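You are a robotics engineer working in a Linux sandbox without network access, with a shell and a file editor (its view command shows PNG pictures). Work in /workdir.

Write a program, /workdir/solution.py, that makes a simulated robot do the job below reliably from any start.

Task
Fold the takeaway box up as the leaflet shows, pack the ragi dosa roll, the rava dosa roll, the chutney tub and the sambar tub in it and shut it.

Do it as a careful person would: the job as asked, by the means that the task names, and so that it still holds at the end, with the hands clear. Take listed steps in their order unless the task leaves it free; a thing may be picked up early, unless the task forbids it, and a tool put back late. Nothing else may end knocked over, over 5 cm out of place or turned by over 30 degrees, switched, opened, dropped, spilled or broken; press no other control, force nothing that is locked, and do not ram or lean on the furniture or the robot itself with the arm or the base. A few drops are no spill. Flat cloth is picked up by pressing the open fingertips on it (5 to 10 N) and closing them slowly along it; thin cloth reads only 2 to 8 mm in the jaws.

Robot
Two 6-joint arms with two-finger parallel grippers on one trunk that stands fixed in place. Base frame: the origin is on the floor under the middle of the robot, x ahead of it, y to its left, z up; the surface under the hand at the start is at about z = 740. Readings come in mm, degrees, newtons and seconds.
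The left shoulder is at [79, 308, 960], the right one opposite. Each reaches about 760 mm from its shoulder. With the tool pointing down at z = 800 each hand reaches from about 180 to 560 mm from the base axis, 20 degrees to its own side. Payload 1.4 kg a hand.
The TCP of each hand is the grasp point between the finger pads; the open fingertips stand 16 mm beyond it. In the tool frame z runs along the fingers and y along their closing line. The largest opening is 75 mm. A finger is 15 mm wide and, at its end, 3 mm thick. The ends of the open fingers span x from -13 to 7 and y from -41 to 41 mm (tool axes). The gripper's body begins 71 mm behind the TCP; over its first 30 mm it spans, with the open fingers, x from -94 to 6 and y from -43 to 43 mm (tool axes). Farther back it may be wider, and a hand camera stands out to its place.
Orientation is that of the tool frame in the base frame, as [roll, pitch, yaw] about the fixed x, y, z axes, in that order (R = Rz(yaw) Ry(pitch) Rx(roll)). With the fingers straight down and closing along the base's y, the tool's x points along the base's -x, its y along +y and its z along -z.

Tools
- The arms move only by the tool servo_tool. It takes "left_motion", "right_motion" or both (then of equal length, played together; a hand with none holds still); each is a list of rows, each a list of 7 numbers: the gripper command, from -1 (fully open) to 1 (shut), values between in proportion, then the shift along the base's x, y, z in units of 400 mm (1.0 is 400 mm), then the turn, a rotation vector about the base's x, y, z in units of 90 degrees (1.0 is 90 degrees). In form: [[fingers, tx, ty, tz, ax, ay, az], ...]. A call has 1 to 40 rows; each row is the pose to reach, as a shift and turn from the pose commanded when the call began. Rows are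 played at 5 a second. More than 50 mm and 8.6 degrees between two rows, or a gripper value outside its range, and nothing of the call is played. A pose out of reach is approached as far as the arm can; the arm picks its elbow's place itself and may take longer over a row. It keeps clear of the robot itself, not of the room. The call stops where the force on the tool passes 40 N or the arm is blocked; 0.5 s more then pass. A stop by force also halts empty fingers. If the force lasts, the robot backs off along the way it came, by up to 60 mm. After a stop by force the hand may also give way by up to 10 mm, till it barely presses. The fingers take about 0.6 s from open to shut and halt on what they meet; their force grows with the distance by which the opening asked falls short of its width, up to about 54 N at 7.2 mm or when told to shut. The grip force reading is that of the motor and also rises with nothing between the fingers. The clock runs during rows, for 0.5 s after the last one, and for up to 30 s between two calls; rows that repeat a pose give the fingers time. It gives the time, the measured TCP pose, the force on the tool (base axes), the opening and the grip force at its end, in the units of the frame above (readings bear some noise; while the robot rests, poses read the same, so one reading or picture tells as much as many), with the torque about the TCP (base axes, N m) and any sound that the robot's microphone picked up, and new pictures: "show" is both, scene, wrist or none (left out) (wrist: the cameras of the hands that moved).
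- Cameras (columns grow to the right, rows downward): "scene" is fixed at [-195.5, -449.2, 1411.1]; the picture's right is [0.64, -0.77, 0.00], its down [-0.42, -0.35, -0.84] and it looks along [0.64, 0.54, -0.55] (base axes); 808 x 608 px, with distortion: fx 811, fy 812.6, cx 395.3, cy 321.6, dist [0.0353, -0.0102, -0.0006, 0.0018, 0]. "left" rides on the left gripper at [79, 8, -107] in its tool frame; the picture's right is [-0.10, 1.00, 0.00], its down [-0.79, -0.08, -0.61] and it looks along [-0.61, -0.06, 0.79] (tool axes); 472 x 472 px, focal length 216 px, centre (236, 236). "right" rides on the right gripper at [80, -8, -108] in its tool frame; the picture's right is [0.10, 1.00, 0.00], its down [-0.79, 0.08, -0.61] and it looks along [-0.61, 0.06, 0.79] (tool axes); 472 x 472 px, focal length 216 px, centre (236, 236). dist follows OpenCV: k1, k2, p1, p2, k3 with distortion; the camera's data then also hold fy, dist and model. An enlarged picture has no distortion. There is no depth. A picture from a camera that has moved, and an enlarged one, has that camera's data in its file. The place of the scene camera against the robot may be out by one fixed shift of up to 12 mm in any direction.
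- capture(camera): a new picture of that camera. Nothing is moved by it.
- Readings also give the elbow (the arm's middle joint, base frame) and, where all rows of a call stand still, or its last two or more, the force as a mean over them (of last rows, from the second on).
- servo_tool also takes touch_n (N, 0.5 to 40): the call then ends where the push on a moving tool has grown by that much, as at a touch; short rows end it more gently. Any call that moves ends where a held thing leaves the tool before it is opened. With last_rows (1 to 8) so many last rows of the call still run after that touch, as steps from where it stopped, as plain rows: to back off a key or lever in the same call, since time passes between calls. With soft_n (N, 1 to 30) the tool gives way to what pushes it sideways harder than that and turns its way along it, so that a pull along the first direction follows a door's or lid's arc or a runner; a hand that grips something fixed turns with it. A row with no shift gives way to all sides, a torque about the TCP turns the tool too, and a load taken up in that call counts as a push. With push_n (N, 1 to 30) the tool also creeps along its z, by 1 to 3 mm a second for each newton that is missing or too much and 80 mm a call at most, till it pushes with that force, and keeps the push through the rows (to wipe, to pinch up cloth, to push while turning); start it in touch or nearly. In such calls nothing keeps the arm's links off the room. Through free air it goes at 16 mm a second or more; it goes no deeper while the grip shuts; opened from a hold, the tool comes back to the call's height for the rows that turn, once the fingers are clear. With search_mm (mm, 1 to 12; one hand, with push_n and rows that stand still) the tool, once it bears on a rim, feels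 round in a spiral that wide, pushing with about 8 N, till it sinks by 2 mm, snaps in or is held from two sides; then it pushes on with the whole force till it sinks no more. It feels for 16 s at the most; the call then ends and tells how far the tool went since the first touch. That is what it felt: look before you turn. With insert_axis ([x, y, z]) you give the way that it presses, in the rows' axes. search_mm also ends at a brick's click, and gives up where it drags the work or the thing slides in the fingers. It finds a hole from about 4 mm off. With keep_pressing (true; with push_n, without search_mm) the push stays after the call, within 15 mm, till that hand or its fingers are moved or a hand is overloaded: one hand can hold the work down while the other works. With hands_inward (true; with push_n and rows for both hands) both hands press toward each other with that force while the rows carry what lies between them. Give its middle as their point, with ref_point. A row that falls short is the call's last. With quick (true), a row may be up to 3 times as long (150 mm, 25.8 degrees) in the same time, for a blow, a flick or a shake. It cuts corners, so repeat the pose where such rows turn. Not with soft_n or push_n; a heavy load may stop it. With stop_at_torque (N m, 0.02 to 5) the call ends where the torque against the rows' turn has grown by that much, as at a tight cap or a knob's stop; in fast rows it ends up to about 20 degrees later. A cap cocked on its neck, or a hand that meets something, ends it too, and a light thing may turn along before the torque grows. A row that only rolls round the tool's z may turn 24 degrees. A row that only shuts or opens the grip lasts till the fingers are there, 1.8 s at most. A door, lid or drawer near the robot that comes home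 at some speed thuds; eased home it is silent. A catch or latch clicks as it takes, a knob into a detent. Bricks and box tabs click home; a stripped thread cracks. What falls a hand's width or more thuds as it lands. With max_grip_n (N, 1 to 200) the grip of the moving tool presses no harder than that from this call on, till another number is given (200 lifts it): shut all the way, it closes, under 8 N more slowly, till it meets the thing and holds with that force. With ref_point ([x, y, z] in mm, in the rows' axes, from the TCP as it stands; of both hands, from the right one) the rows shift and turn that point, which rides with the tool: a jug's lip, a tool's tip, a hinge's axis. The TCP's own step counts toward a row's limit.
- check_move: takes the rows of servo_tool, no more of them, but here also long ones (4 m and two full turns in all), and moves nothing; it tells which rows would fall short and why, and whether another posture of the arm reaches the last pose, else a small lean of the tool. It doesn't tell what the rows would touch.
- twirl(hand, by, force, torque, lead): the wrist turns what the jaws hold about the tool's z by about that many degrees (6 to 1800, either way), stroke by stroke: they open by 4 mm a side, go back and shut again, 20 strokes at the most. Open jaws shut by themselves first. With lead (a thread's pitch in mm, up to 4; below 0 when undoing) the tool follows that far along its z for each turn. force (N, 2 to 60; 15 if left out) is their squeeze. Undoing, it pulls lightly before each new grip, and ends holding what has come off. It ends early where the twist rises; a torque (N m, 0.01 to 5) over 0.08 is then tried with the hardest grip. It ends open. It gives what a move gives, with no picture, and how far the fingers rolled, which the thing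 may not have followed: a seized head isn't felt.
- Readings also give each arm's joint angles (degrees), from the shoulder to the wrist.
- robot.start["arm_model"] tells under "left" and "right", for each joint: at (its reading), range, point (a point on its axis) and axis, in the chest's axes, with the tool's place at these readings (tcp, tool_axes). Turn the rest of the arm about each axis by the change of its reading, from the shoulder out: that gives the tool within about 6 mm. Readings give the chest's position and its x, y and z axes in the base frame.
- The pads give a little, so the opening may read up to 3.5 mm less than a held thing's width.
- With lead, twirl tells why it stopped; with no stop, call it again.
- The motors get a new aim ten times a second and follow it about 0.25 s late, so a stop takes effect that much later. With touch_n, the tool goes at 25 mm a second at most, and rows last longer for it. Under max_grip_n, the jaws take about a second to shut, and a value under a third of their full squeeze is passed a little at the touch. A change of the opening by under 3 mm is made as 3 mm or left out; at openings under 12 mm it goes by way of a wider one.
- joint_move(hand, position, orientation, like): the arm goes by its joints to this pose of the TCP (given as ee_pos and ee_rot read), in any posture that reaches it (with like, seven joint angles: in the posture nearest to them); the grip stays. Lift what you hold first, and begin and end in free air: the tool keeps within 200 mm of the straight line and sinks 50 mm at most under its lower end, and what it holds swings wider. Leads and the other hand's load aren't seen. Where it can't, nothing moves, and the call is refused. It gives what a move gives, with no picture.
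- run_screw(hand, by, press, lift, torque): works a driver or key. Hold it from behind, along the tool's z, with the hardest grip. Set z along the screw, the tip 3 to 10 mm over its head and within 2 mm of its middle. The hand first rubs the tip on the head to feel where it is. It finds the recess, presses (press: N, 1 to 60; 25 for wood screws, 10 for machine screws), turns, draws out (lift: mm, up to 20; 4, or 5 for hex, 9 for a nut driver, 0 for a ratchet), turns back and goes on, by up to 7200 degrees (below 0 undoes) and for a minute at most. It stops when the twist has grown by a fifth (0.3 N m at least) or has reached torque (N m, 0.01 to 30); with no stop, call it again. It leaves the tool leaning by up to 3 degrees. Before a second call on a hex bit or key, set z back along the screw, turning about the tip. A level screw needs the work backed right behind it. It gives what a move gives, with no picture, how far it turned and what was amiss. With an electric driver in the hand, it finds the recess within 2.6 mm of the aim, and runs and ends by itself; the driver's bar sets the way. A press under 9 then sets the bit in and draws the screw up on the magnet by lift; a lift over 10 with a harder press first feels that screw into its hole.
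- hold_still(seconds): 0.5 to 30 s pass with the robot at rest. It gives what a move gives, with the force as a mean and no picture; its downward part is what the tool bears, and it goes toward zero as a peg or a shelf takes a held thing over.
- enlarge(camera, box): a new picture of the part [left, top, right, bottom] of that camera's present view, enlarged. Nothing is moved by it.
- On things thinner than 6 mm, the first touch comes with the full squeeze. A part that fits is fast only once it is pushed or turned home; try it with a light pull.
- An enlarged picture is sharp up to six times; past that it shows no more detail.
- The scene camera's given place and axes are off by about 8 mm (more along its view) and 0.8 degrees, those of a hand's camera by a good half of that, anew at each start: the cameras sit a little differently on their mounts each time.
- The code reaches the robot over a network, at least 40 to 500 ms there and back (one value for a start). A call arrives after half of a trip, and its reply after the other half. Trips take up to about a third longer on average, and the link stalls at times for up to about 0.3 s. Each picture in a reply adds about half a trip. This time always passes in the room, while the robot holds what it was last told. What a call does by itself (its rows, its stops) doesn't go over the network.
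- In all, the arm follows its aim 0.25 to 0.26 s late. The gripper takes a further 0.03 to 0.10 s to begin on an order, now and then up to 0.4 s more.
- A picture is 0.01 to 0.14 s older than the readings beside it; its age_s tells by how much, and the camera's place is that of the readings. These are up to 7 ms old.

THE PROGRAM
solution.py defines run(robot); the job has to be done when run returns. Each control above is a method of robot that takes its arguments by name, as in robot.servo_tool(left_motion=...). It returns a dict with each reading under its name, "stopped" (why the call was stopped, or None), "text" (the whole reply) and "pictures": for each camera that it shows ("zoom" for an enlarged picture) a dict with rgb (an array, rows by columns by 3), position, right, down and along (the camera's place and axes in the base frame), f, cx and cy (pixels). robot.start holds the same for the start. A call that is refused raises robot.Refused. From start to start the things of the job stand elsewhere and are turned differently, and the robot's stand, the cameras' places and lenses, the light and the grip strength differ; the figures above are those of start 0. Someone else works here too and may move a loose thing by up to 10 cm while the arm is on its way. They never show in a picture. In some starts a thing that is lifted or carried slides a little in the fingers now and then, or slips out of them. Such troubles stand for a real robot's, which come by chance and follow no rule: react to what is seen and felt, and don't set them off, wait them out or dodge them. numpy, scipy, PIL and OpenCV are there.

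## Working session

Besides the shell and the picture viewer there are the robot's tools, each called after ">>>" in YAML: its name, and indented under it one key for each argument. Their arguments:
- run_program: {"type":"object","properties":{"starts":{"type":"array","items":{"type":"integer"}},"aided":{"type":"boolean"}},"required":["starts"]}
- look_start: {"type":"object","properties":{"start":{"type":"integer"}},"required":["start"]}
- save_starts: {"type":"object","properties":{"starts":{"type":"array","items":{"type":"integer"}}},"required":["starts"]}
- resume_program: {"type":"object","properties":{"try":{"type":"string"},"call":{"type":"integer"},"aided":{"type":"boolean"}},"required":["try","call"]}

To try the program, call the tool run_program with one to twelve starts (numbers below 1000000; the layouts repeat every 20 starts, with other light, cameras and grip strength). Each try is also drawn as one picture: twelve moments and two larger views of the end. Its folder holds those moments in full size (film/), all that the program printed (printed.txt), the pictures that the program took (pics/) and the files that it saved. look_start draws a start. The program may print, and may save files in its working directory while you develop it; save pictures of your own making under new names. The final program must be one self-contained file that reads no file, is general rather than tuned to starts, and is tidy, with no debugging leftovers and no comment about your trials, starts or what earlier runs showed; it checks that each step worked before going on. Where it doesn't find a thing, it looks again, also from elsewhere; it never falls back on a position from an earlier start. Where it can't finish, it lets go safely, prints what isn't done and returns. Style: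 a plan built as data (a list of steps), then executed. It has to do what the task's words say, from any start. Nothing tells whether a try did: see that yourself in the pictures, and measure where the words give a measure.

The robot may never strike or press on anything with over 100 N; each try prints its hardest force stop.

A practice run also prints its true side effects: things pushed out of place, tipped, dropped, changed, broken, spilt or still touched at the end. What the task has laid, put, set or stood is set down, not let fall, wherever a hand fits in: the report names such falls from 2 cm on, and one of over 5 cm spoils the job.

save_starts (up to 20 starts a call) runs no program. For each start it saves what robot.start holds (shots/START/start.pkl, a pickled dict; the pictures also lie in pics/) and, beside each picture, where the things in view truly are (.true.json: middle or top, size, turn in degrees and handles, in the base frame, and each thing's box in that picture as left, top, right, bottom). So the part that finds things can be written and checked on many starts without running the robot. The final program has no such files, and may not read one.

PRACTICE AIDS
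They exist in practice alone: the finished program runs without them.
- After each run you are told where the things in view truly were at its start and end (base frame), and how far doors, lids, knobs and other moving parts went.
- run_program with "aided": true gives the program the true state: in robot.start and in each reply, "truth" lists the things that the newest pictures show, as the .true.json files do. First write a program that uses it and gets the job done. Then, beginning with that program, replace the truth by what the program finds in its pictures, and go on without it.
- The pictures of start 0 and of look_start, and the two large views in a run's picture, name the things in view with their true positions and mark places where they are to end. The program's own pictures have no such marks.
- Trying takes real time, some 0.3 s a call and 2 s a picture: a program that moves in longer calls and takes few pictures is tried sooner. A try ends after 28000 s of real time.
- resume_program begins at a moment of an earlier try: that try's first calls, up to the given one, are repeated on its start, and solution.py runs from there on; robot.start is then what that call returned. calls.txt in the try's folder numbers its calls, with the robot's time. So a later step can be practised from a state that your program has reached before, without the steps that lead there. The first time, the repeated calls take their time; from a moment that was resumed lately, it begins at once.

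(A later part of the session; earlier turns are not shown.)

```bash
cd /workdir; grep -v "] spot" runs/112_start219/detail.txt | cut -c1-235
```

```text
[0 t=1398] arrange lid [385.   0. 268.] 14 None
[0 t=1398] lower 10 right [ 20 -10 -20] ('left', 63, 0.35, [[0.49, 0.66, 0.57], [-0.76, -0.0, 0.65], [0.43, -0.75, 0.5]]) ('right', 63, 0.35, [[-0.49, 0.66, 0.57], [-0.76, -0.0, -0.65], [-0.43, -0.75, 0.5]])
[2 t=1402] confirm [381.   3. 269.] [-2.1  9.3  2.5] [0.72] [-0.1 -0.1 -0.   0.4 -0.3 -0.3] fw=91 wt=89 iw=89 bw=42 l=33 lf=72(67) rs=93 rlw=65(69) rfe=89 rbe=87 ls=92 llw=68(63) lfe=90 lbe=83(86)
[2 t=1402] confirm [381.   3. 269.] [-1.7  9.   2.6] [0.71] [-0.2 -0.1 -0.   0.3 -0.3  0. ] fw=91 wt=89 iw=89 bw=43 l=32 lf=72(67) rs=93 rlw=65(69) rfe=89 rbe=87 ls=92 llw=68(63) lfe=90 lbe=83(86)
[5 t=1407] confirm [388.  -3. 271.] [4.6 2.1 5. ] [0.47] [ 0.2  0.  -0.2 -0.6  0.6 -0.8] fw=91 wt=89 iw=89 bw=60 l=40(43) lf=72(67) rs=93 rlw=65(69) rfe=89 rbe=87 ls=92 llw=68(63) lfe=90 lbe=83(87)
[5 t=1407] confirm [388.  -3. 269.] [4.8 2.5 3.1] [0.5] [ 0.1  0.1 -0.1 -0.6  0.5 -0.6] fw=91 wt=89 iw=89 bw=58 l=42 lf=72(67) rs=93 rlw=65(69) rfe=89 rbe=87 ls=92 llw=68(63) lfe=90 lbe=83(87)
[7 t=1409] confirm [378.  -0. 268.] [-5.2  4.8  2.2] [0.89] [ 0.2 -0.1 -0.   0.3  0.3  0. ] fw=91 wt=89 iw=89 bw=61 l=40(43) lf=72(67) rs=93 rlw=65(69) rfe=89 rbe=87 ls=92 llw=68(63) lfe=90 lbe=83(87)
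[10 t=1412] squeezed bw=67 lbe=88 llw=63 ls=89 l=48 lf=67 rbe=89 rlw=73 rs=90 [-16.1   1.4] [-14.9   1.2]
[29 t=1454] survey [375.  18. 272.] [-9.   7.9  2.2] [0.83, 0.89, 0.87, 0.9] fw=90 wt=89(83) iw=89(96) bw=45 l=38 lf=67 rs=93 rlw=71 rfe=90 rbe=88 ls=91 llw=66 lfe=89 lbe=83(86)
[29 t=1454] 1454s l 53 (36)
[29 t=1454] arrange left lid wing [375.   17.9 272.2] 15 [365.   0. 280.]
[31 t=1464] confirm [369.  17. 272.] [-14.6   7.3   2.5] [0.79] [-0.3  0.5 -0.   0.5  0.  -4.2] fw=90 wt=89(83) iw=89(96) bw=45 l=38 lf=67 rs=93 rlw=71 rfe=90 rbe=88 ls=92 llw=66 lfe=89 lbe=83(86)
[39 t=1477] confirm [374.   4. 281.] [-7.2 10.9  2.7] [0.89] [-0.1 -0.5  0.  -0.8 -0.4  1.1] fw=90 wt=89(83) iw=89(96) bw=45 l=38 lf=67 rs=93 rlw=71 rfe=90 rbe=88 ls=92 llw=66 lfe=89 lbe=83
[43 t=1483] confirm [373.  -3. 280.] [-5.6  5.   2. ] [0.85] [ 0.   0.  -0.   0.   0.6  0.2] fw=90 wt=89(83) iw=89(97) bw=44 l=38 lf=67 rs=93 rlw=71 rfe=90 rbe=88 ls=92 llw=65 lfe=89 lbe=83
[63 t=1527] survey [375.  -0. 280.] [-5.   7.9  1.8] [0.85, 0.91, 0.84, 0.92] fw=90 wt=89(83) iw=89(96) bw=35 l=35 lf=70 rs=93 rlw=73(69) rfe=89 rbe=88 ls=91 llw=67(63) lfe=89 lbe=84
[63 t=1527] 1527s llw 59 (63)
[63 t=1527] arrange left lid wing [375.   -0.1 279.8] 21 None
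[65 t=1533] confirm [374.   2. 280.] [-5.6 10.3  2.1] [0.91] [-0.1 -0.5 -0.   0.  -0.2  0.6] fw=90 wt=89(83) iw=89(96) bw=35 l=35 lf=70 rs=93 rlw=73(69) rfe=89 rbe=88 ls=91 llw=67 lfe=89 lbe=84
[69 t=1539] confirm [372.  -1. 280.] [-6.7  8.2  2.3] [0.81] [ 0.4  0.1 -0.   0.2  0.3 -0.3] fw=90 wt=89(83) iw=89(97) bw=36 l=36 lf=70 rs=93 rlw=73 rfe=89 rbe=88 ls=91 llw=68(63) lfe=89 lbe=84
[87 t=1580] survey [371.  -2. 280.] [-7.6  6.9  1.5] [0.87, 0.88, 0.87, 0.91] fw=92 wt=89(83) iw=88(96) bw=36 l=32 lf=71 rs=94(90) rlw=74(69) rfe=88 rbe=88 ls=90 llw=67(63) lfe=87 lbe=84
[87 t=1580] 1580s llw 59 (63)
[87 t=1580] arrange left lid wing [371.4  -2.1 279.5] 20 None
[89 t=1586] confirm [373.   1. 280.] [-6.   9.8  1.9] [0.88] [-0.2 -0.3 -0.  -0.1 -0.3  1.1] fw=92 wt=89(83) iw=88(96) bw=36 l=32 lf=71 rs=94(90) rlw=74(69) rfe=88 rbe=88 ls=90 llw=67 lfe=87 lbe=84
[93 t=1592] confirm [373.  -2. 280.] [-5.7  6.9  2.5] [0.78] [ 0.3  0.1 -0.1 -0.   0.3 -0.6] fw=92 wt=89(83) iw=88(97) bw=37 l=33 lf=71(67) rs=94(90) rlw=74 rfe=88 rbe=88 ls=90 llw=68(63) lfe=87 lbe=84
[111 t=1633] survey [372.  -2. 280.] [-7.1  7.   1.7] [0.86, 0.86, 0.9, 0.91] fw=92 wt=88(83) iw=88(96) bw=37 l=30 lf=72 rs=93 rlw=74(69) rfe=87 rbe=87 ls=90 llw=67(63) lfe=86 lbe=83
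[111 t=1633] 1633s llw 59 (63)
[111 t=1633] arrange left lid wing [371.9  -2.  279.7] 21 None
[113 t=1640] confirm [373.   1. 280.] [-5.9 10.4  2.1] [0.91] [-0.1 -0.3 -0.  -0.1 -0.3  1.3] fw=92 wt=88(83) iw=88(96) bw=37 l=30 lf=72 rs=92 rlw=74(69) rfe=87 rbe=87 ls=90 llw=67 lfe=87 lbe=83
[117 t=1645] confirm [375.  -2. 280.] [-4.4  6.6  2.3] [0.77] [ 0.2  0.1 -0.1 -0.1  0.3 -0.7] fw=92 wt=88(83) iw=88(97) bw=37 l=31 lf=72(67) rs=92 rlw=74 rfe=87 rbe=87 ls=90 llw=68(63) lfe=87 lbe=83
[135 t=1687] survey [372.  -2. 280.] [-7.4  6.5  1.7] [0.88, 0.83, 0.84, 0.91] fw=92 wt=88(83) iw=88(96) bw=35 l=30 lf=72 rs=93(90) rlw=75(69) rfe=87 rbe=87 ls=91 llw=67(63) lfe=86 lbe=83
[135 t=1687] 1687s llw 59 (63)
[135 t=1687] arrange left lid wing [371.6  -2.5 279.7] 21 None
[137 t=1693] confirm [373.   1. 280.] [-6.1 10.2  2.1] [0.92] [-0.1 -0.3 -0.  -0.1 -0.3  1. ] fw=92 wt=88(83) iw=88(96) bw=35 l=30 lf=72 rs=93(90) rlw=75(69) rfe=87 rbe=87 ls=91 llw=67 lfe=86 lbe=83
[141 t=1699] confirm [378.  -3. 280.] [-1.2  6.5  2. ] [0.78] [ 0.6  0.2 -0.1 -0.4  0.3 -2.6] fw=92 wt=88(83) iw=88(97) bw=37 l=30 lf=72(67) rs=93(90) rlw=75 rfe=87 rbe=87 ls=91 llw=67(63) lfe=86 lbe=83
[143 t=1704] left lid wing left {'bw': 49, 'l': 37, 'llw': 67} {'bw': 55, 'l': 40, 'llw': 150} 17 fw=90 iw=97 lbe=86 llw=69 ls=89 l=35 lf=67 rbe=89 rs=90 wt=83
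[146 t=1711]   top 0.0 fw=90 iw=97 lbe=86 llw=63 ls=89 l=32 lf=65 rlw=69 rs=90 wt=83
[165 t=1754] survey [372.  -3. 279.] [-7.4  7.4  2.3] [0.89, 0.91, 0.86, 0.88] fw=92 wt=88(83) iw=88(96) bw=40 l=33 lf=68 rs=93(90) rlw=74(69) rfe=87 rbe=87 ls=90 llw=66 lfe=86 lbe=83
[165 t=1754] 1754s llw 66 (63)
[165 t=1754] arrange left lid wing [371.6  -2.6 279.3] 20 None
[167 t=1761] confirm [373.   0. 280.] [-5.5 10.2  2.7] [0.88] [-0.1 -0.3 -0.  -0.2 -0.3  1.3] fw=92 wt=88(83) iw=88(96) bw=40 l=33 lf=68 rs=93(90) rlw=74(69) rfe=87 rbe=87 ls=90 llw=66 lfe=87 lbe=83
[171 t=1766] confirm [372.  -3. 280.] [-6.4  6.6  3.2] [0.78] [ 0.2  0.1 -0.   0.2  0.3  0.3] fw=92 wt=88(84) iw=88(97) bw=40 l=34 lf=68 rs=93(90) rlw=74 rfe=87 rbe=87 ls=90 llw=67(63) lfe=87 lbe=83
[189 t=1807] survey [371.  -3. 279.] [-7.2  7.4  1.4] [0.87, 0.86, 0.86, 0.91] fw=92 wt=88(83) iw=88(96) bw=40 l=34 lf=67 rs=94(90) rlw=74(69) rfe=87 rbe=86 ls=90 llw=66 lfe=87 lbe=83
[189 t=1807] 1807s llw 58 (63)
[189 t=1807] arrange left lid wing [370.8  -2.6 279.4] 20 None
[191 t=1813] confirm [372.   1. 280.] [-6.5 10.7  1.8] [0.84] [-0.1 -0.1 -0.  -0.1 -0.3  0.4] fw=92 wt=88(83) iw=88(96) bw=40 l=34 lf=67 rs=94(90) rlw=74(69) rfe=87 rbe=87 ls=90 llw=66 lfe=87 lbe=83
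[195 t=1819] confirm [369.  -3. 280.] [-7.5  6.9  3.2] [0.77] [ 0.4  0.  -0.   0.3  0.3 -0.1] fw=92 wt=88(84) iw=88(97) bw=40 l=35 lf=67 rs=94(90) rlw=74 rfe=87 rbe=87 ls=90 llw=67(63) lfe=87 lbe=83
[213 t=1860] survey [369.  -3. 279.] [-7.2  7.1  1.4] [0.87, 0.88, 0.87, 0.91] fw=92 wt=88(83) iw=88(96) bw=40 l=33 lf=69 rs=94(90) rlw=74(69) rfe=87 rbe=86 ls=90 llw=66 lfe=87 lbe=83
[213 t=1860] 1860s llw 58 (63)
[213 t=1860] arrange right lid wing [368.8  -2.9 279.4] 16 [345.   0. 270.]
[215 t=1869] confirm [371.  -1. 279.] [-4.7  9.2  1.3] [0.87] [-0.1 -0.2  0.  -0.2 -0.2  0.2] fw=92 wt=88(83) iw=88(96) bw=39 l=33 lf=69 rs=94(90) rlw=74(69) rfe=87 rbe=86 ls=90 llw=66 lfe=87 lbe=83
[223 t=1882] confirm [335.  -7. 270.] [-15.4   2.8   2. ] [0.88] [-0.   0.4  0.   0.9  0.6 -2.2] fw=92 wt=88(83) iw=88(96) bw=39 l=33 lf=69 rs=94(90) rlw=74 rfe=87 rbe=86 ls=90 llw=66 lfe=87 lbe=83
[227 t=1888] confirm [343.  -2. 270.] [-5.6  7.6  2.2] [0.81] [-0.   0.3  0.1 -0.8 -0.4 -0.4] fw=92 wt=88(84) iw=88(96) bw=39 l=33 lf=69(65) rs=94(90) rlw=73(69) rfe=87 rbe=86 ls=90 llw=66 lfe=87 lbe=83
[229 t=1892] right lid wing right {'bw': 40, 'l': 33, 'rlw': 74} {'bw': 60, 'l': 43, 'rlw': 150} 16 bw=38 fw=90 iw=96 ls=89 l=31 lf=66 rbe=89 rlw=75 rs=90 wt=84
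[232 t=1899]   top 0.0 fw=90 iw=96 llw=63 ls=89 l=28 lf=63 rbe=89 rlw=69 rs=90 wt=84
[245 t=1930] survey [340.  -4. 271.] [-8.5  4.2  1.6] [0.86, 0.88] fw=91 wt=88(84) iw=88(96) bw=39 l=31 lf=65 rs=95(90) rlw=69 rfe=86 rbe=86 ls=89 llw=65 lfe=86 lbe=83
[245 t=1930] 1930s rlw 69 (69)
[245 t=1930] arrange right lid wing [340.5  -3.8 270.6] 18 [365.  20. 260.]
[247 t=1939] confirm [344.   1. 271.] [-5.   8.9  1.6] [0.88] [ 0.1 -0.3  0.  -0.3 -0.4  0.5] fw=91 wt=88(84) iw=88(96) bw=38(42) l=30 lf=65 rs=95(90) rlw=69 rfe=86 rbe=86 ls=89 llw=65 lfe=86 lbe=83
[255 t=1952] confirm [356.  13. 261.] [-11.9   3.5   1.9] [0.48] [-0.1 -0.1  0.1  0.8  0.6  0.9] fw=91 wt=88(84) iw=88(96) bw=38(41) l=30 lf=65 rs=95(90) rlw=69 rfe=86 rbe=86 ls=89 llw=65 lfe=86 lbe=83
[257 t=1954] confirm [356.  13. 261.] [-11.9   3.5   1.8] [0.47] [-0.1 -0.1  0.1  0.8  0.6  1.1] fw=91 wt=88(84) iw=88(96) bw=38(41) l=30 lf=65 rs=95(90) rlw=69 rfe=86 rbe=86 ls=89 llw=65 lfe=86 lbe=83
[273 t=1990] survey [357.  20. 261.] [-11.3  10.2   1.8] [0.85, 0.9, 0.9, 0.89] fw=92 wt=88(84) iw=88(96) bw=38 l=31 lf=65 rs=94(90) rlw=71 rfe=86 rbe=86 ls=92 llw=67(63) lfe=86 lbe=83
[273 t=1990] 1990s rlw 63 (69)
[273 t=1990] arrange right lid wing [356.7  20.2 260.8] 14 [345.   0. 260.]
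[275 t=2001] confirm [362.  20. 261.] [-5.9  9.7  2. ] [0.9] [-0.  -0.2  0.  -0.5  0.  -0.9] fw=92 wt=88(84) iw=88(96) bw=38(41) l=31 lf=65 rs=93(90) rlw=71 rfe=86 rbe=86 ls=92 llw=67 lfe=86 lbe=83
[283 t=2015] confirm [338.  -2. 260.] [-14.4   5.3   1.9] [0.83] [ 0.7  0.5  0.   0.7  0.1 -3.1] fw=92 wt=88(84) iw=88(96) bw=38(41) l=31 lf=65 rs=93(90) rlw=71 rfe=86 rbe=86 ls=92 llw=67(63) lfe=86 lbe=83
[287 t=2020] confirm [347.   3. 260.] [-5.6  9.7  2. ] [0.86] [ 0.1  0.2  0.2 -0.9 -0.4 -0.9] fw=92 wt=88(84) iw=88(97) bw=38 l=31 lf=65 rs=93(90) rlw=70 rfe=86 rbe=86 ls=92 llw=67 lfe=86 lbe=83
[289 t=2025] right lid wing right {'bw': 38, 'l': 31, 'rlw': 71} {'bw': 56, 'l': 40, 'rlw': 143} 14 fw=90 iw=97 lbe=85 ls=89 l=29 lf=64 rbe=89 rlw=73 rs=90 wt=84
[292 t=2032]   top 0.0 fw=90 iw=97 llw=63 ls=89 l=32 lf=55 rbe=89 rlw=69 rs=90 wt=84
[311 t=2075] survey [344.   8. 262.] [-12.    9.4   2.1] [0.81, 0.83, 0.87, 0.89] fw=92 wt=88(83) iw=88(96) bw=40 l=33 lf=59 rs=93 rlw=58(54) rfe=87 rbe=86(89) ls=92(89) llw=68(63) lfe=86 lbe=82(86)
[311 t=2075] 2075s rlw 58 (54)
[311 t=2075] arrange right lid wing [344.    8.4 262.1] 18 [365.   0. 260.]
[313 t=2083] confirm [350.  10. 262.] [-6.1 10.6  2.3] [0.85] [-0.  -0.3  0.  -0.5 -0.1 -0.4] fw=92 wt=88(83) iw=88(96) bw=40 l=32 lf=59 rs=93 rlw=58(54) rfe=87 rbe=86(89) ls=92(89) llw=68 lfe=86 lbe=82(86)
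[321 t=2096] confirm [354.  -6. 260.] [-15.8   3.8   1.3] [0.9] [ 0.   0.4  0.   1.   0.6 -2.1] fw=92 wt=88(83) iw=88(96) bw=40 l=32 lf=59 rs=93 rlw=58(54) rfe=87 rbe=86(89) ls=92(89) llw=68 lfe=86 lbe=82(86)
[325 t=2101] confirm [365.  -0. 261.] [-5.1 10.8  2.7] [0.86] [ 0.1  0.1  0.2 -1.  -0.5 -0.2] fw=92 wt=88(84) iw=88(97) bw=39 l=34 lf=59(55) rs=93 rlw=56 rfe=87 rbe=86(89) ls=92(89) llw=68 lfe=86 lbe=82
[327 t=2105] right lid wing right {'bw': 40, 'l': 33, 'rlw': 58} {'bw': 58, 'l': 42, 'rlw': 146} 18 fw=90 iw=97 ls=89 l=32 lf=55 rbe=89 rlw=58 rs=90 wt=84
[329 t=2113]   top 12 fw=90 iw=97 llw=63 ls=89 l=41 lf=38 rbe=89 rlw=98 rs=90 wt=84
[348 t=2156] survey [362.   5. 261.] [-9.7  9.1  1.6] [0.85, 0.89, 0.91, 0.88] fw=92 wt=88(83) iw=88(96) bw=38 l=36 lf=59 rs=92 rlw=71 rfe=86 rbe=86 ls=92 llw=67(63) lfe=86 lbe=83
[348 t=2156] 2156s rlw 71 (69)
[348 t=2156] arrange lid flap [362.3   5.1 260.6] 25 None
[350 t=2163] confirm [357.   3. 261.] [-15.3   6.7   2. ] [0.83] [ 0.4  0.6  0.   0.5  0.2 -2.6] fw=91 wt=88(83) iw=88(96) bw=38 l=36 lf=59 rs=92 rlw=71 rfe=86 rbe=86 ls=92 llw=67(63) lfe=86 lbe=83
[354 t=2169] confirm [369.   5. 261.] [-3.8  9.   2.3] [0.77] [ 0.1  0.4  0.1 -1.1 -0.2  1.2] fw=91 wt=88(83) iw=88(97) bw=38 l=35 lf=61(56) rs=92 rlw=71 rfe=86 rbe=86 ls=92 llw=67(63) lfe=86 lbe=83
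[356 t=2174] lid flap right {'bw': 38, 'l': 36, 'lf': 59} {'bw': 35, 'l': 24, 'lf': 124} 21 fw=90 iw=97 lbe=85 llw=63 ls=89 l=34 lf=59 rlw=69 rs=90 wt=83
[357 t=2177]   top 2 fw=90 iw=97 llw=63 ls=89 l=34 lf=121 rlw=69 rs=90 wt=83
[370 t=2206] survey [361.   7. 261.] [-12.1  10.7   1.9] [0.83, 0.85] fw=92 wt=88(83) iw=88(96) bw=36 l=34 lf=74 rs=94(90) rlw=70 rfe=86 rbe=86 ls=92(89) llw=67(63) lfe=85 lbe=82
[370 t=2206] 2206s lf 74 (69)
[370 t=2206] arrange lid [360.9   6.7 260.9] 20 [365.   0. 268.]
[372 t=2213] confirm [368.   6. 261.] [-5.3 10.1  2. ] [0.88] [ 0.  -0.2  0.  -0.6  0.1 -0.9] fw=91 wt=88(83) iw=88(96) bw=36 l=33 lf=74 rs=94(90) rlw=70 rfe=86 rbe=86 ls=92(89) llw=67 lfe=85 lbe=82
[378 t=2222] lower 20 right [ 20 -10 -20] ('left', 52, 0.35, [[0.49, 0.66, 0.57], [-0.76, -0.0, 0.65], [0.43, -0.75, 0.5]]) ('right', 52, 0.35, [[-0.49, 0.66, 0.57], [-0.76, -0.0, -0.65], [-0.43, -0.75, 0.5]])
[380 t=2225] confirm [369.   1. 268.] [-2.5  8.3  2.4] [0.74] [-0.1 -0.   0.  -0.3 -0.1 -2.1] fw=91 wt=88 iw=88 bw=37 l=32 lf=73(69) rs=94(90) rlw=70 rfe=86 rbe=86 ls=92(89) llw=67(63) lfe=85 lbe=82
[380 t=2225] confirm [368.   2. 268.] [-2.6  8.6  2.4] [0.76] [-0.   0.   0.  -0.3 -0.1 -1.6] fw=91 wt=88 iw=88 bw=38 l=31 lf=73(69) rs=94(90) rlw=70 rfe=86 rbe=86 ls=92(89) llw=67(63) lfe=85 lbe=82
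[383 t=2231] confirm [369.  -3. 267.] [-2.4  3.6  1.5] [0.92] [ 0.3 -0.  -0.  -0.   0.4 -0.4] fw=91 wt=88 iw=88 bw=61 l=41 lf=73(69) rs=94(90) rlw=70 rfe=86 rbe=86 ls=92(89) llw=67(63) lfe=85 lbe=82(87)
[386 t=2234] squeezed bw=67 lbe=88 llw=63 ls=89 l=48 lf=69 rbe=89 rlw=69 rs=90 [-16.4   2.7] [-15.9   2.5]
[405 t=2274] survey [361.  14. 271.] [-11.1   8.6   1.6] [0.82, 0.91, 0.86, 0.9] fw=92 wt=88(83) iw=88(96) bw=44 l=39 lf=68 rs=94(90) rlw=71 rfe=87 rbe=87 ls=92 llw=67(63) lfe=86 lbe=82(86)
[405 t=2274] 2274s l 52 (36)
[405 t=2274] arrange left lid wing [360.9  13.6 270.6] 17 [365.   0. 280.]
[407 t=2284] confirm [356.  12. 271.] [-16.1   7.3   1.7] [0.83] [-0.1  0.5  0.   0.5  0.1 -5. ] fw=92 wt=88(83) iw=88(96) bw=44(47) l=39 lf=68 rs=93 rlw=71 rfe=87 rbe=87 ls=92(89) llw=67 lfe=86(90) lbe=82(86)
[415 t=2298] confirm [376.   3. 280.] [-5.3 11.6  1.8] [0.91] [ 0.  -0.  -0.  -1.  -0.2  0.5] fw=92 wt=88(82) iw=88(97) bw=44 l=39 lf=68 rs=93 rlw=71 rfe=87 rbe=87 ls=92(89) llw=67(63) lfe=87(90) lbe=82(86)
[419 t=2303] confirm [375.  -4. 280.] [-5.2  4.8  1.1] [0.77] [ 0.1  0.  -0.1  0.1  0.6  0.5] fw=92 wt=88(83) iw=88(97) bw=43 l=39 lf=68 rs=93 rlw=71 rfe=87 rbe=87 ls=92(89) llw=66 lfe=87 lbe=82(86)
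[439 t=2348] survey [372.  -1. 280.] [-6.7  8.6  2.2] [0.85, 0.87, 0.86, 0.9] fw=92 wt=88(83) iw=88(96) bw=34 l=36 lf=72 rs=93 rlw=73(69) rfe=87 rbe=86 ls=91 llw=68(63) lfe=86 lbe=83
[439 t=2348] 2348s llw 60 (63)
[439 t=2348] arrange left lid wing [372.3  -1.4 280.2] 22 None
[441 t=2354] confirm [373.   1. 280.] [-5.8 10.6  2.4] [0.92] [-0.1 -0.4 -0.  -0.1 -0.2  1.2] fw=92 wt=88(83) iw=88(96) bw=34 l=36 lf=72 rs=93 rlw=73(69) rfe=87 rbe=86 ls=91 llw=68 lfe=87 lbe=83
[445 t=2360] confirm [372.  -2. 281.] [-8.2  8.2  2.7] [0.73] [ 0.3  0.1 -0.   0.1  0.2 -0.6] fw=92 wt=88(83) iw=88(97) bw=34 l=37(34) lf=72 rs=93 rlw=73 rfe=87 rbe=86 ls=91 llw=69(63) lfe=87 lbe=83
[445 t=2360] confirm [372.  -1. 281.] [-7.9  8.9  2.8] [0.72] [ 0.4  0.1 -0.   0.1  0.2 -0.3] fw=92 wt=88(83) iw=88(97) bw=35 l=36 lf=72 rs=93 rlw=73 rfe=87 rbe=87 ls=91 llw=70(63) lfe=87 lbe=83
[463 t=2402] survey [372.  -2. 280.] [-7.9  7.8  2.2] [0.88, 0.87, 0.87, 0.92] fw=92 wt=88(83) iw=88(96) bw=40 l=34 lf=72 rs=94(90) rlw=74(69) rfe=87 rbe=86 ls=90 llw=66 lfe=87 lbe=83
[463 t=2402] 2402s llw 58 (63)
[463 t=2402] arrange left lid wing [372.1  -2.2 280.2] 20 None
[465 t=2408] confirm [373.   0. 281.] [-6.6 10.5  2.6] [0.87] [-0.2 -0.3 -0.  -0.1 -0.2  1.1] fw=92 wt=88(83) iw=88(96) bw=40 l=34 lf=72 rs=94(90) rlw=74(69) rfe=87 rbe=86 ls=90 llw=66 lfe=87 lbe=83
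[469 t=2414] confirm [371.  -4. 281.] [-6.4  6.   2.7] [0.75] [ 0.2  0.1 -0.   0.2  0.4  0. ] fw=92 wt=88(83) iw=88(97) bw=40 l=35 lf=72 rs=94(90) rlw=74 rfe=87 rbe=86 ls=90 llw=66(63) lfe=87 lbe=83
[469 t=2414] confirm [371.  -2. 281.] [-6.2  7.7  3.1] [0.71] [ 0.5  0.1 -0.   0.2  0.3 -0.1] fw=92 wt=88(83) iw=88(97) bw=42 l=34 lf=72 rs=94(90) rlw=74 rfe=87 rbe=86 ls=90 llw=68(63) lfe=87 lbe=83
[471 t=2419] left lid wing left {'bw': 54, 'l': 41, 'llw': 66} {'bw': 60, 'l': 44, 'llw': 150} 16 fw=90 iw=97 lbe=86 llw=66 ls=89 l=39 lf=70 rbe=89 rs=90 wt=84
[474 t=2427]   top 0.0 fw=90 iw=97 lbe=86 llw=63 ls=89 l=34 lf=58 rlw=69 rs=90 wt=84
[493 t=2470] survey [370.  -4. 280.] [-7.7  7.2  1.7] [0.85, 0.87, 0.86, 0.86] fw=92 wt=88(83) iw=88(96) bw=43 l=34 lf=68 rs=94(90) rlw=75(69) rfe=87 rbe=86 ls=90 llw=65 lfe=87 lbe=83
[493 t=2470] 2470s llw 65 (63)
[493 t=2470] arrange left lid wing [370.3  -3.8 279.7] 21 None
[495 t=2477] confirm [373.  -2. 280.] [-4.7  9.3  1.5] [0.93] [-0.   0.  -0.  -0.3 -0.2 -0. ] fw=92 wt=88(83) iw=88(96) bw=43 l=34 lf=68 rs=94(90) rlw=75 rfe=87 rbe=86 ls=90 llw=65 lfe=87 lbe=83
[499 t=2482] confirm [374.  -4. 279.] [-2.1  6.6  1. ] [0.67] [-0.   0.1 -0.  -0.1  0.2 -1.6] fw=92 wt=88(84) iw=88(96) bw=45 l=33 lf=68(58) rs=94(90) rlw=75 rfe=87 rbe=86 ls=90 llw=65 lfe=87 lbe=83
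[499 t=2482] confirm [374.  -3. 280.] [-2.2  7.5  1.8] [0.69] [ 0.3  0.1 -0.  -0.   0.2 -1.2] fw=92 wt=88(84) iw=88(96) bw=48 l=30(34) lf=68(58) rs=94(90) rlw=75 rfe=87 rbe=86 ls=90 llw=67(63) lfe=87 lbe=83
[520 t=2527] survey [368.  -5. 280.] [-7.3  7.3  1.9] [0.82, 0.9, 0.89, 0.93] fw=91 wt=89(84) iw=88(95) bw=35 l=30 lf=74 rs=93 rlw=73(69) rfe=86 rbe=86 ls=90 llw=67(63) lfe=86 lbe=83
[520 t=2527] 2527s llw 59 (63)
[520 t=2527] arrange left lid wing [367.7  -4.7 279.9] 21 None
[522 t=2534] confirm [369.  -1. 280.] [-6.1 10.8  2.1] [0.9] [-0.2 -0.4 -0.  -0.1 -0.3  1. ] fw=91 wt=89(84) iw=88(95) bw=35 l=30 lf=74 rs=93 rlw=73(69) rfe=86 rbe=87 ls=90 llw=67 lfe=86 lbe=83
[526 t=2540] confirm [373. -10. 279.] [-0.5  1.6  1.3] [0.39] [ 0.1  0.1 -0.1 -0.3  0.8 -0. ] fw=91 wt=89(84) iw=88(96) bw=36 l=30 lf=74(70) rs=93 rlw=73 rfe=86 rbe=86 ls=90 llw=68(63) lfe=86 lbe=83
[526 t=2540] confirm [375. -10. 279.] [1.8 2.3 1.4] [0.36] [ 0.   0.1 -0.2 -0.5  0.8  0.2] fw=91 wt=89(84) iw=88(96) bw=42 l=23(30) lf=74(70) rs=93 rlw=73 rfe=86 rbe=86 ls=90 llw=75(63) lfe=86 lbe=83
[528 t=2541] confirm [373.  -6. 280.] [0.4 5.6 1.8] [0.73] [ 0.4  0.1 -0.1 -0.4  0.5 -2.4] fw=91 wt=89(84) iw=88(96) bw=36 l=30 lf=74(70) rs=93 rlw=73 rfe=86 rbe=87 ls=90 llw=68(63) lfe=86 lbe=83
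[528 t=2541] confirm [373.  -6. 281.] [0.3 5.7 2.9] [0.71] [ 0.5  0.  -0.1 -0.4  0.5 -1.8] fw=91 wt=89(84) iw=88(96) bw=40 l=25(30) lf=74(70) rs=93 rlw=73 rfe=86 rbe=87 ls=90 llw=75(63) lfe=86 lbe=83
[546 t=2582] survey [366.  -6. 279.] [-7.1  6.5  1.5] [0.88, 0.88, 0.87, 0.9] fw=90 wt=89(84) iw=89(95) bw=40 l=30 lf=72 rs=94(90) rlw=74(69) rfe=87 rbe=87 ls=90 llw=66 lfe=85 lbe=84
[546 t=2582] 2582s llw 58 (63)
[546 t=2582] arrange left lid wing [365.9  -5.5 279.5] 20 None
[548 t=2589] confirm [367.  -3. 280.] [-5.8  9.4  2. ] [0.86] [-0.2 -0.5 -0.  -0.1 -0.3  0.5] fw=90 wt=89(84) iw=89(95) bw=40 l=30 lf=72 rs=94(90) rlw=74(69) rfe=87 rbe=87 ls=90 llw=66 lfe=86 lbe=84
[552 t=2594] confirm [366.  -7. 281.] [-5.9  5.2  2.7] [0.72] [ 0.3  0.2 -0.1  0.1  0.4  0.1] fw=90 wt=89(84) iw=89(96) bw=40 l=31 lf=72 rs=94(90) rlw=74 rfe=87 rbe=87 ls=90 llw=67(63) lfe=86 lbe=84
[552 t=2594] confirm [367.  -6. 281.] [-5.2  6.1  2.9] [0.7] [ 0.4  0.1 -0.1  0.   0.3  0.2] fw=90 wt=89(84) iw=89(96) bw=42 l=30 lf=72 rs=94(90) rlw=74 rfe=87 rbe=87 ls=90 llw=68(63) lfe=86 lbe=84
[570 t=2636] survey [365.  -6. 280.] [-7.4  6.2  1.5] [0.89, 0.88, 0.88, 0.93] fw=91 wt=89(84) iw=88(95) bw=39 l=30 lf=73 rs=94(90) rlw=74(69) rfe=86 rbe=87 ls=90 llw=66 lfe=86 lbe=84
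[570 t=2636] 2636s llw 58 (63)
[570 t=2636] arrange left lid wing [364.6  -5.8 279.5] 20 None
[572 t=2642] confirm [365.  -2. 280.] [-6.7 10.   2. ] [0.89] [-0.1 -0.4 -0.  -0.1 -0.3  0.9] fw=91 wt=89(84) iw=88(95) bw=39 l=30 lf=73 rs=94(90) rlw=74(69) rfe=87 rbe=87 ls=90 llw=66 lfe=86 lbe=84
[576 t=2648] confirm [364.  -6. 280.] [-6.6  5.5  3.2] [0.79] [ 0.4  0.1 -0.   0.1  0.4 -0.7] fw=91 wt=89(84) iw=88(96) bw=40 l=30 lf=73(70) rs=94(90) rlw=74 rfe=87 rbe=87 ls=90 llw=67(63) lfe=86 lbe=84
[578 t=2653] left lid wing left {'bw': 53, 'l': 37, 'llw': 66} {'bw': 59, 'l': 40, 'llw': 150} 16 fw=90 iw=96 lbe=86 llw=69 ls=89 l=35 lf=70 rbe=89 rs=90 wt=84
[581 t=2660]   top 0.0 fw=90 iw=96 lbe=86 llw=63 ls=89 l=34 lf=68 rlw=69 rs=90 wt=84
[600 t=2703] survey [363.  -6. 279.] [-6.7  6.8  2.2] [0.84, 0.89, 0.87, 0.9] fw=92 wt=89(84) iw=88(95) bw=42 l=35 lf=70 rs=94(90) rlw=74(69) rfe=87 rbe=87 ls=89 llw=65 lfe=86 lbe=83
[600 t=2703] 2703s llw 65 (63)
[600 t=2703] arrange right lid wing [363.3  -6.2 279.2] 15 [365.   0. 270.]
[602 t=2710] confirm [355.  -8. 279.] [-14.6   4.7   2.4] [0.81] [ 0.   0.4 -0.   0.7  0.2 -3.4] fw=92 wt=89(84) iw=88(95) bw=42 l=35 lf=70 rs=94(90) rlw=74 rfe=87 rbe=87 ls=89 llw=65 lfe=86(90) lbe=83
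[610 t=2724] confirm [364.  -3. 270.] [-16.1   1.    1.1] [0.87] [-0.1  0.3  0.   0.1  0.3 -1.8] fw=92 wt=89(84) iw=88(96) bw=42 l=35 lf=70 rs=93(90) rlw=74(69) rfe=87 rbe=87 ls=89 llw=65 lfe=86 lbe=83
[614 t=2730] confirm [373.   4. 270.] [-6.7  7.8  1.4] [0.79] [-0.   0.3  0.1 -0.8 -0.6 -0. ] fw=92 wt=89(84) iw=88(97) bw=41 l=35 lf=70 rs=93(90) rlw=72 rfe=87 rbe=87 ls=90 llw=65 lfe=86 lbe=83
[616 t=2733] right lid wing right {'bw': 42, 'l': 35, 'rlw': 74} {'bw': 62, 'l': 45, 'rlw': 150} 15 fw=90 iw=97 ls=89 l=32 lf=68 rbe=89 rlw=76 rs=90 wt=84
[619 t=2741]   top 0.0 fw=90 iw=97 llw=63 ls=89 l=33 lf=61 rbe=89 rlw=69 rs=90 wt=84
[633 t=2775] survey [372.   3. 271.] [-8.2  4.8  2.3] [0.88, 0.86] fw=92 wt=89(83) iw=88(96) bw=41 l=32 lf=68 rs=94(90) rlw=68 rfe=86 rbe=86 ls=89 llw=65 lfe=86 lbe=84
[633 t=2775] 2775s rlw 68 (69)
[633 t=2775] arrange right lid wing [371.8   2.8 271.3] 18 [365.   0. 260.]
[635 t=2782] confirm [374.   8. 271.] [-5.5  9.5  2.3] [0.86] [ 0.1 -0.1  0.  -0.2 -0.4  0. ] fw=92 wt=89(83) iw=88(96) bw=41 l=32 lf=68 rs=94(90) rlw=68 rfe=86 rbe=86 ls=90 llw=65 lfe=86 lbe=84
[643 t=2795] confirm [354.  -7. 260.] [-15.9   1.9   1.8] [0.88] [ 0.1  0.4  0.   1.   0.6 -1.9] fw=92 wt=89(83) iw=88(96) bw=41 l=32 lf=68 rs=94(90) rlw=68 rfe=86 rbe=86 ls=89 llw=65 lfe=86 lbe=84
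[647 t=2801] confirm [365.   1. 261.] [-6.  10.8  2.8] [0.81] [ 0.4  0.3  0.2 -1.  -0.7  0.3] fw=92 wt=89(84) iw=88(97) bw=40 l=32 lf=68(61) rs=94(90) rlw=66 rfe=86 rbe=86 ls=90 llw=65 lfe=86 lbe=84
[649 t=2805] right lid wing right {'bw': 41, 'l': 32, 'rlw': 68} {'bw': 59, 'l': 41, 'rlw': 140} 18 bw=38 fw=90 iw=97 ls=89 l=33 lf=63 rbe=88 rlw=70 rs=90 wt=84
[651 t=2811]   top 6 fw=90 iw=97 llw=63 ls=89 l=31 lf=54 rbe=88 rlw=94 rs=90 wt=84
[664 t=2840] survey [359.   6. 261.] [-11.7  10.4   1.3] [0.86, 0.87] fw=91 wt=88(83) iw=88(96) bw=40 l=34 lf=65 rs=94(90) rlw=69 rfe=85 rbe=86 ls=91 llw=66 lfe=86 lbe=83
[664 t=2840] 2840s rlw 69 (69)
[664 t=2840] arrange lid [359.3   6.4 261.3] 20 [365.   0. 268.]
[666 t=2847] confirm [367.   6. 261.] [-4.4 10.1  1.4] [0.83] [ 0.1 -0.4  0.1 -0.7  0.  -0.2] fw=91 wt=89(83) iw=88(96) bw=40 l=34 lf=65 rs=94(90) rlw=70 rfe=85 rbe=86 ls=91 llw=66 lfe=86 lbe=83
[672 t=2857] lower 20 left [-20 -10  20] ('left', 52, 0.35, [[0.49, 0.66, 0.57], [-0.76, -0.0, 0.65], [0.43, -0.75, 0.5]]) ('right', 52, 0.35, [[-0.49, 0.66, 0.57], [-0.76, -0.0, -0.65], [-0.43, -0.75, 0.5]])
[674 t=2860] confirm [360.  -1. 267.] [-11.5   5.6   1. ] [0.6] [ 0.2 -0.   0.   0.4  0.1 -0.4] fw=91 wt=89 iw=88 bw=41 l=34 lf=65(60) rs=94 rlw=70 rfe=85 rbe=86 ls=91 llw=66 lfe=86 lbe=83
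[674 t=2860] confirm [361.  -1. 267.] [-11.4   5.7   1.3] [0.61] [ 0.2 -0.1  0.   0.4  0.1 -0.3] fw=91 wt=89 iw=88 bw=42 l=33 lf=65(60) rs=94 rlw=70 rfe=85 rbe=86 ls=91 llw=66 lfe=86 lbe=83
[676 t=2862] confirm [360.  -2. 267.] [-12.1   5.5   1.2] [0.61] [ 0.2  0.   0.   0.5  0.1 -0.2] fw=91 wt=89 iw=88 bw=41 l=34 lf=65(60) rs=94 rlw=70 rfe=85 rbe=86 ls=91 llw=66 lfe=86 lbe=83
[676 t=2862] confirm [360.  -1. 267.] [-11.6   5.5   1.3] [0.61] [ 0.2 -0.   0.   0.4  0.1  0.1] fw=91 wt=89 iw=88 bw=42 l=33 lf=65(60) rs=94 rlw=70 rfe=85 rbe=86 ls=91 llw=66 lfe=86 lbe=83
[679 t=2867] confirm [366.   2. 268.] [-6.   9.4  1.9] [0.93] [-0.3 -0.   0.1 -0.5 -0.4 -0.9] fw=91 wt=89 iw=88 bw=59 l=42 lf=65(60) rs=94(90) rlw=69 rfe=85 rbe=86 ls=91 llw=66 lfe=86 lbe=83(87)
[682 t=2870] squeezed bw=62 lbe=87 llw=99 ls=89 l=44 lf=60 rbe=88 rlw=119 rs=90 [-2.4  4.2] [-6.2 -1. ]
[683 t=2871] down bw=62 lbe=87 llw=99 ls=89 l=44 lf=60 rbe=88 rlw=120 rs=90 [371.0, -8.0, 741.0] [366.    2.4 267.9] [-2.4  3.9] [-6.2 -1.1]
[684 t=2873] down bw=73 lbe=88 llw=99 ls=89 l=50 lf=60 rbe=89 rlw=121 rs=90 [369.0, -10.0, 741.0] [366.    2.4 267.9] [-4.5  2.7] [-5.3 -2.6]
[685 t=2874] down bw=81 lbe=89 llw=99 ls=89 l=51 lf=60 rbe=89 rlw=122 rs=90 [367.0, -11.0, 741.0] [362.5   2.6 267.9] [-4.4  3.3] [-5.3 -1.3]
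[686 t=2876] down bw=86 lbe=89 llw=99 ls=89 l=55 lf=60 rbe=89 rlw=122 rs=90 [366.0, -11.0, 741.0] [359.    2.7 267.9] [-5.   4.6] [-6.8 -1.9]
[687 t=2877] down bw=90 lbe=90 llw=101 ls=89 l=59 lf=60 rbe=90 rlw=122 rs=90 [365.0, -12.0, 741.0] [355.5   2.8 267.9] [-6.2  3.5] [-7.5 -0.7]
[688 t=2878] down bw=90 lbe=90 llw=102 ls=89 l=65 lf=60 rbe=90 rlw=122 rs=90 [365.0, -12.0, 741.0] [352.    3.  267.9] [-6.5  3.4] [-8.6 -1.5]
[697 t=2899] survey [356.  -2. 265.] [-9.   6.   1.9] [0.84, 0.91] fw=92 wt=89(83) iw=88(96) bw=89 l=68 lf=58 rs=92 rlw=96(88) rfe=85 rbe=86(90) ls=92 llw=103(87) lfe=85 lbe=83(90)
[697 t=2899] 2899s l 97 (66)
[697 t=2899] arrange lid [356.   -2.  264.9] 18 None
[697 t=2899] shut 14 right [ 30.  332.8   0. ] 52 [[0.89, -0.23, 0.39], [0.0, 0.86, 0.51], [-0.45, -0.45, 0.77]] [-0.0, -0.26, -0.97]
[699 t=2903] confirm [354.  -8. 265.] [-10.7  -0.5   2.2] [0.86] [-0.1 -0.1 -0.1  0.2  0.6 -1.3] fw=92 wt=89 iw=88 bw=88 l=68 lf=58 rs=92 rlw=96(88) rfe=85 rbe=86(90) ls=92 llw=103(87) lfe=85 lbe=83(90)
[704 t=2912] confirm [357.  -6. 265.] [-8.4  2.   1.9] [0.82] [-0.5  0.1  0.  -0.2 -0.2 -1.4] fw=92 wt=89(83) iw=88 bw=86(90) l=67 lf=61 rs=92 rlw=96(88) rfe=85 rbe=86(90) ls=92 llw=103(87) lfe=85 lbe=83(90)
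[706 t=2914] confirm [360.   1. 265.] [-5.2  9.3  2.2] [0.9] [-0.1  0.  -0.  -0.3 -0.7  0.2] fw=92 wt=89(83) iw=88(96) bw=89 l=67 lf=60 rs=92 rlw=96(88) rfe=85 rbe=86(90) ls=92 llw=103 lfe=85 lbe=83(90)
[708 t=2919] in bw=90 fw=90 iw=96 lbe=90 llw=87 l=69 lf=121 rbe=90 rlw=88 rs=90 wt=83 [366.0, -8.0, 741.0] [-6.1  8. ]
[709 t=2920] in bw=90 fw=90 iw=96 lbe=90 llw=87 l=70 lf=123 rbe=90 rlw=88 rs=90 wt=83 [366.0, -8.0, 741.0] [-10.6   7.6]
[710 t=2922] in bw=90 fw=90 iw=96 lbe=90 llw=87 l=72 lf=127 rbe=90 rlw=88 rs=90 wt=83 [366.0, -8.0, 741.0] [-13.6   5.1]
[711 t=2923] in bw=90 fw=90 iw=96 lbe=90 llw=87 l=73 lf=128 rbe=90 rlw=88 rs=90 wt=83 [366.0, -8.0, 741.0] [-15.6   5.1]
[712 t=2924] in bw=90 fw=90 iw=96 lbe=90 llw=87 l=74 lf=128 rbe=90 rlw=88 rs=90 wt=83 [366.0, -8.0, 741.0] [-16.1   1.3]
[714 t=2930] off bw=90 fw=90 iw=96 lbe=90 ls=89 l=78 lf=96 rbe=90 rlw=88 rs=90 wt=83 [365.0, -8.0, 741.0]
[715 t=2934] home bw=90 fw=90 iw=96 lbe=90 llw=88 l=90 lf=90 rbe=90 rlw=88 rs=90 wt=83 [364.0, -9.0, 741.0] [-0.9 -2.2 -3.8]
[718 t=2942] free bw=90 lbe=90 llw=88 ls=89 l=90 lf=90 rbe=90 rlw=88 rs=90 [364.0, -9.0, 741.0]
[725 t=2956] survey [354.  -1. 265.] [-9.9  8.3  2.3] [0.93, 0.94] fw=92 wt=89(83) iw=88(96) bw=88 l=91 lf=77(90) rs=93(90) rlw=83(88) rfe=88 rbe=86(90) ls=93(89) llw=99(88) lfe=88 lbe=82(90)
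[725 t=2956] 2956s l 89 (90)
```

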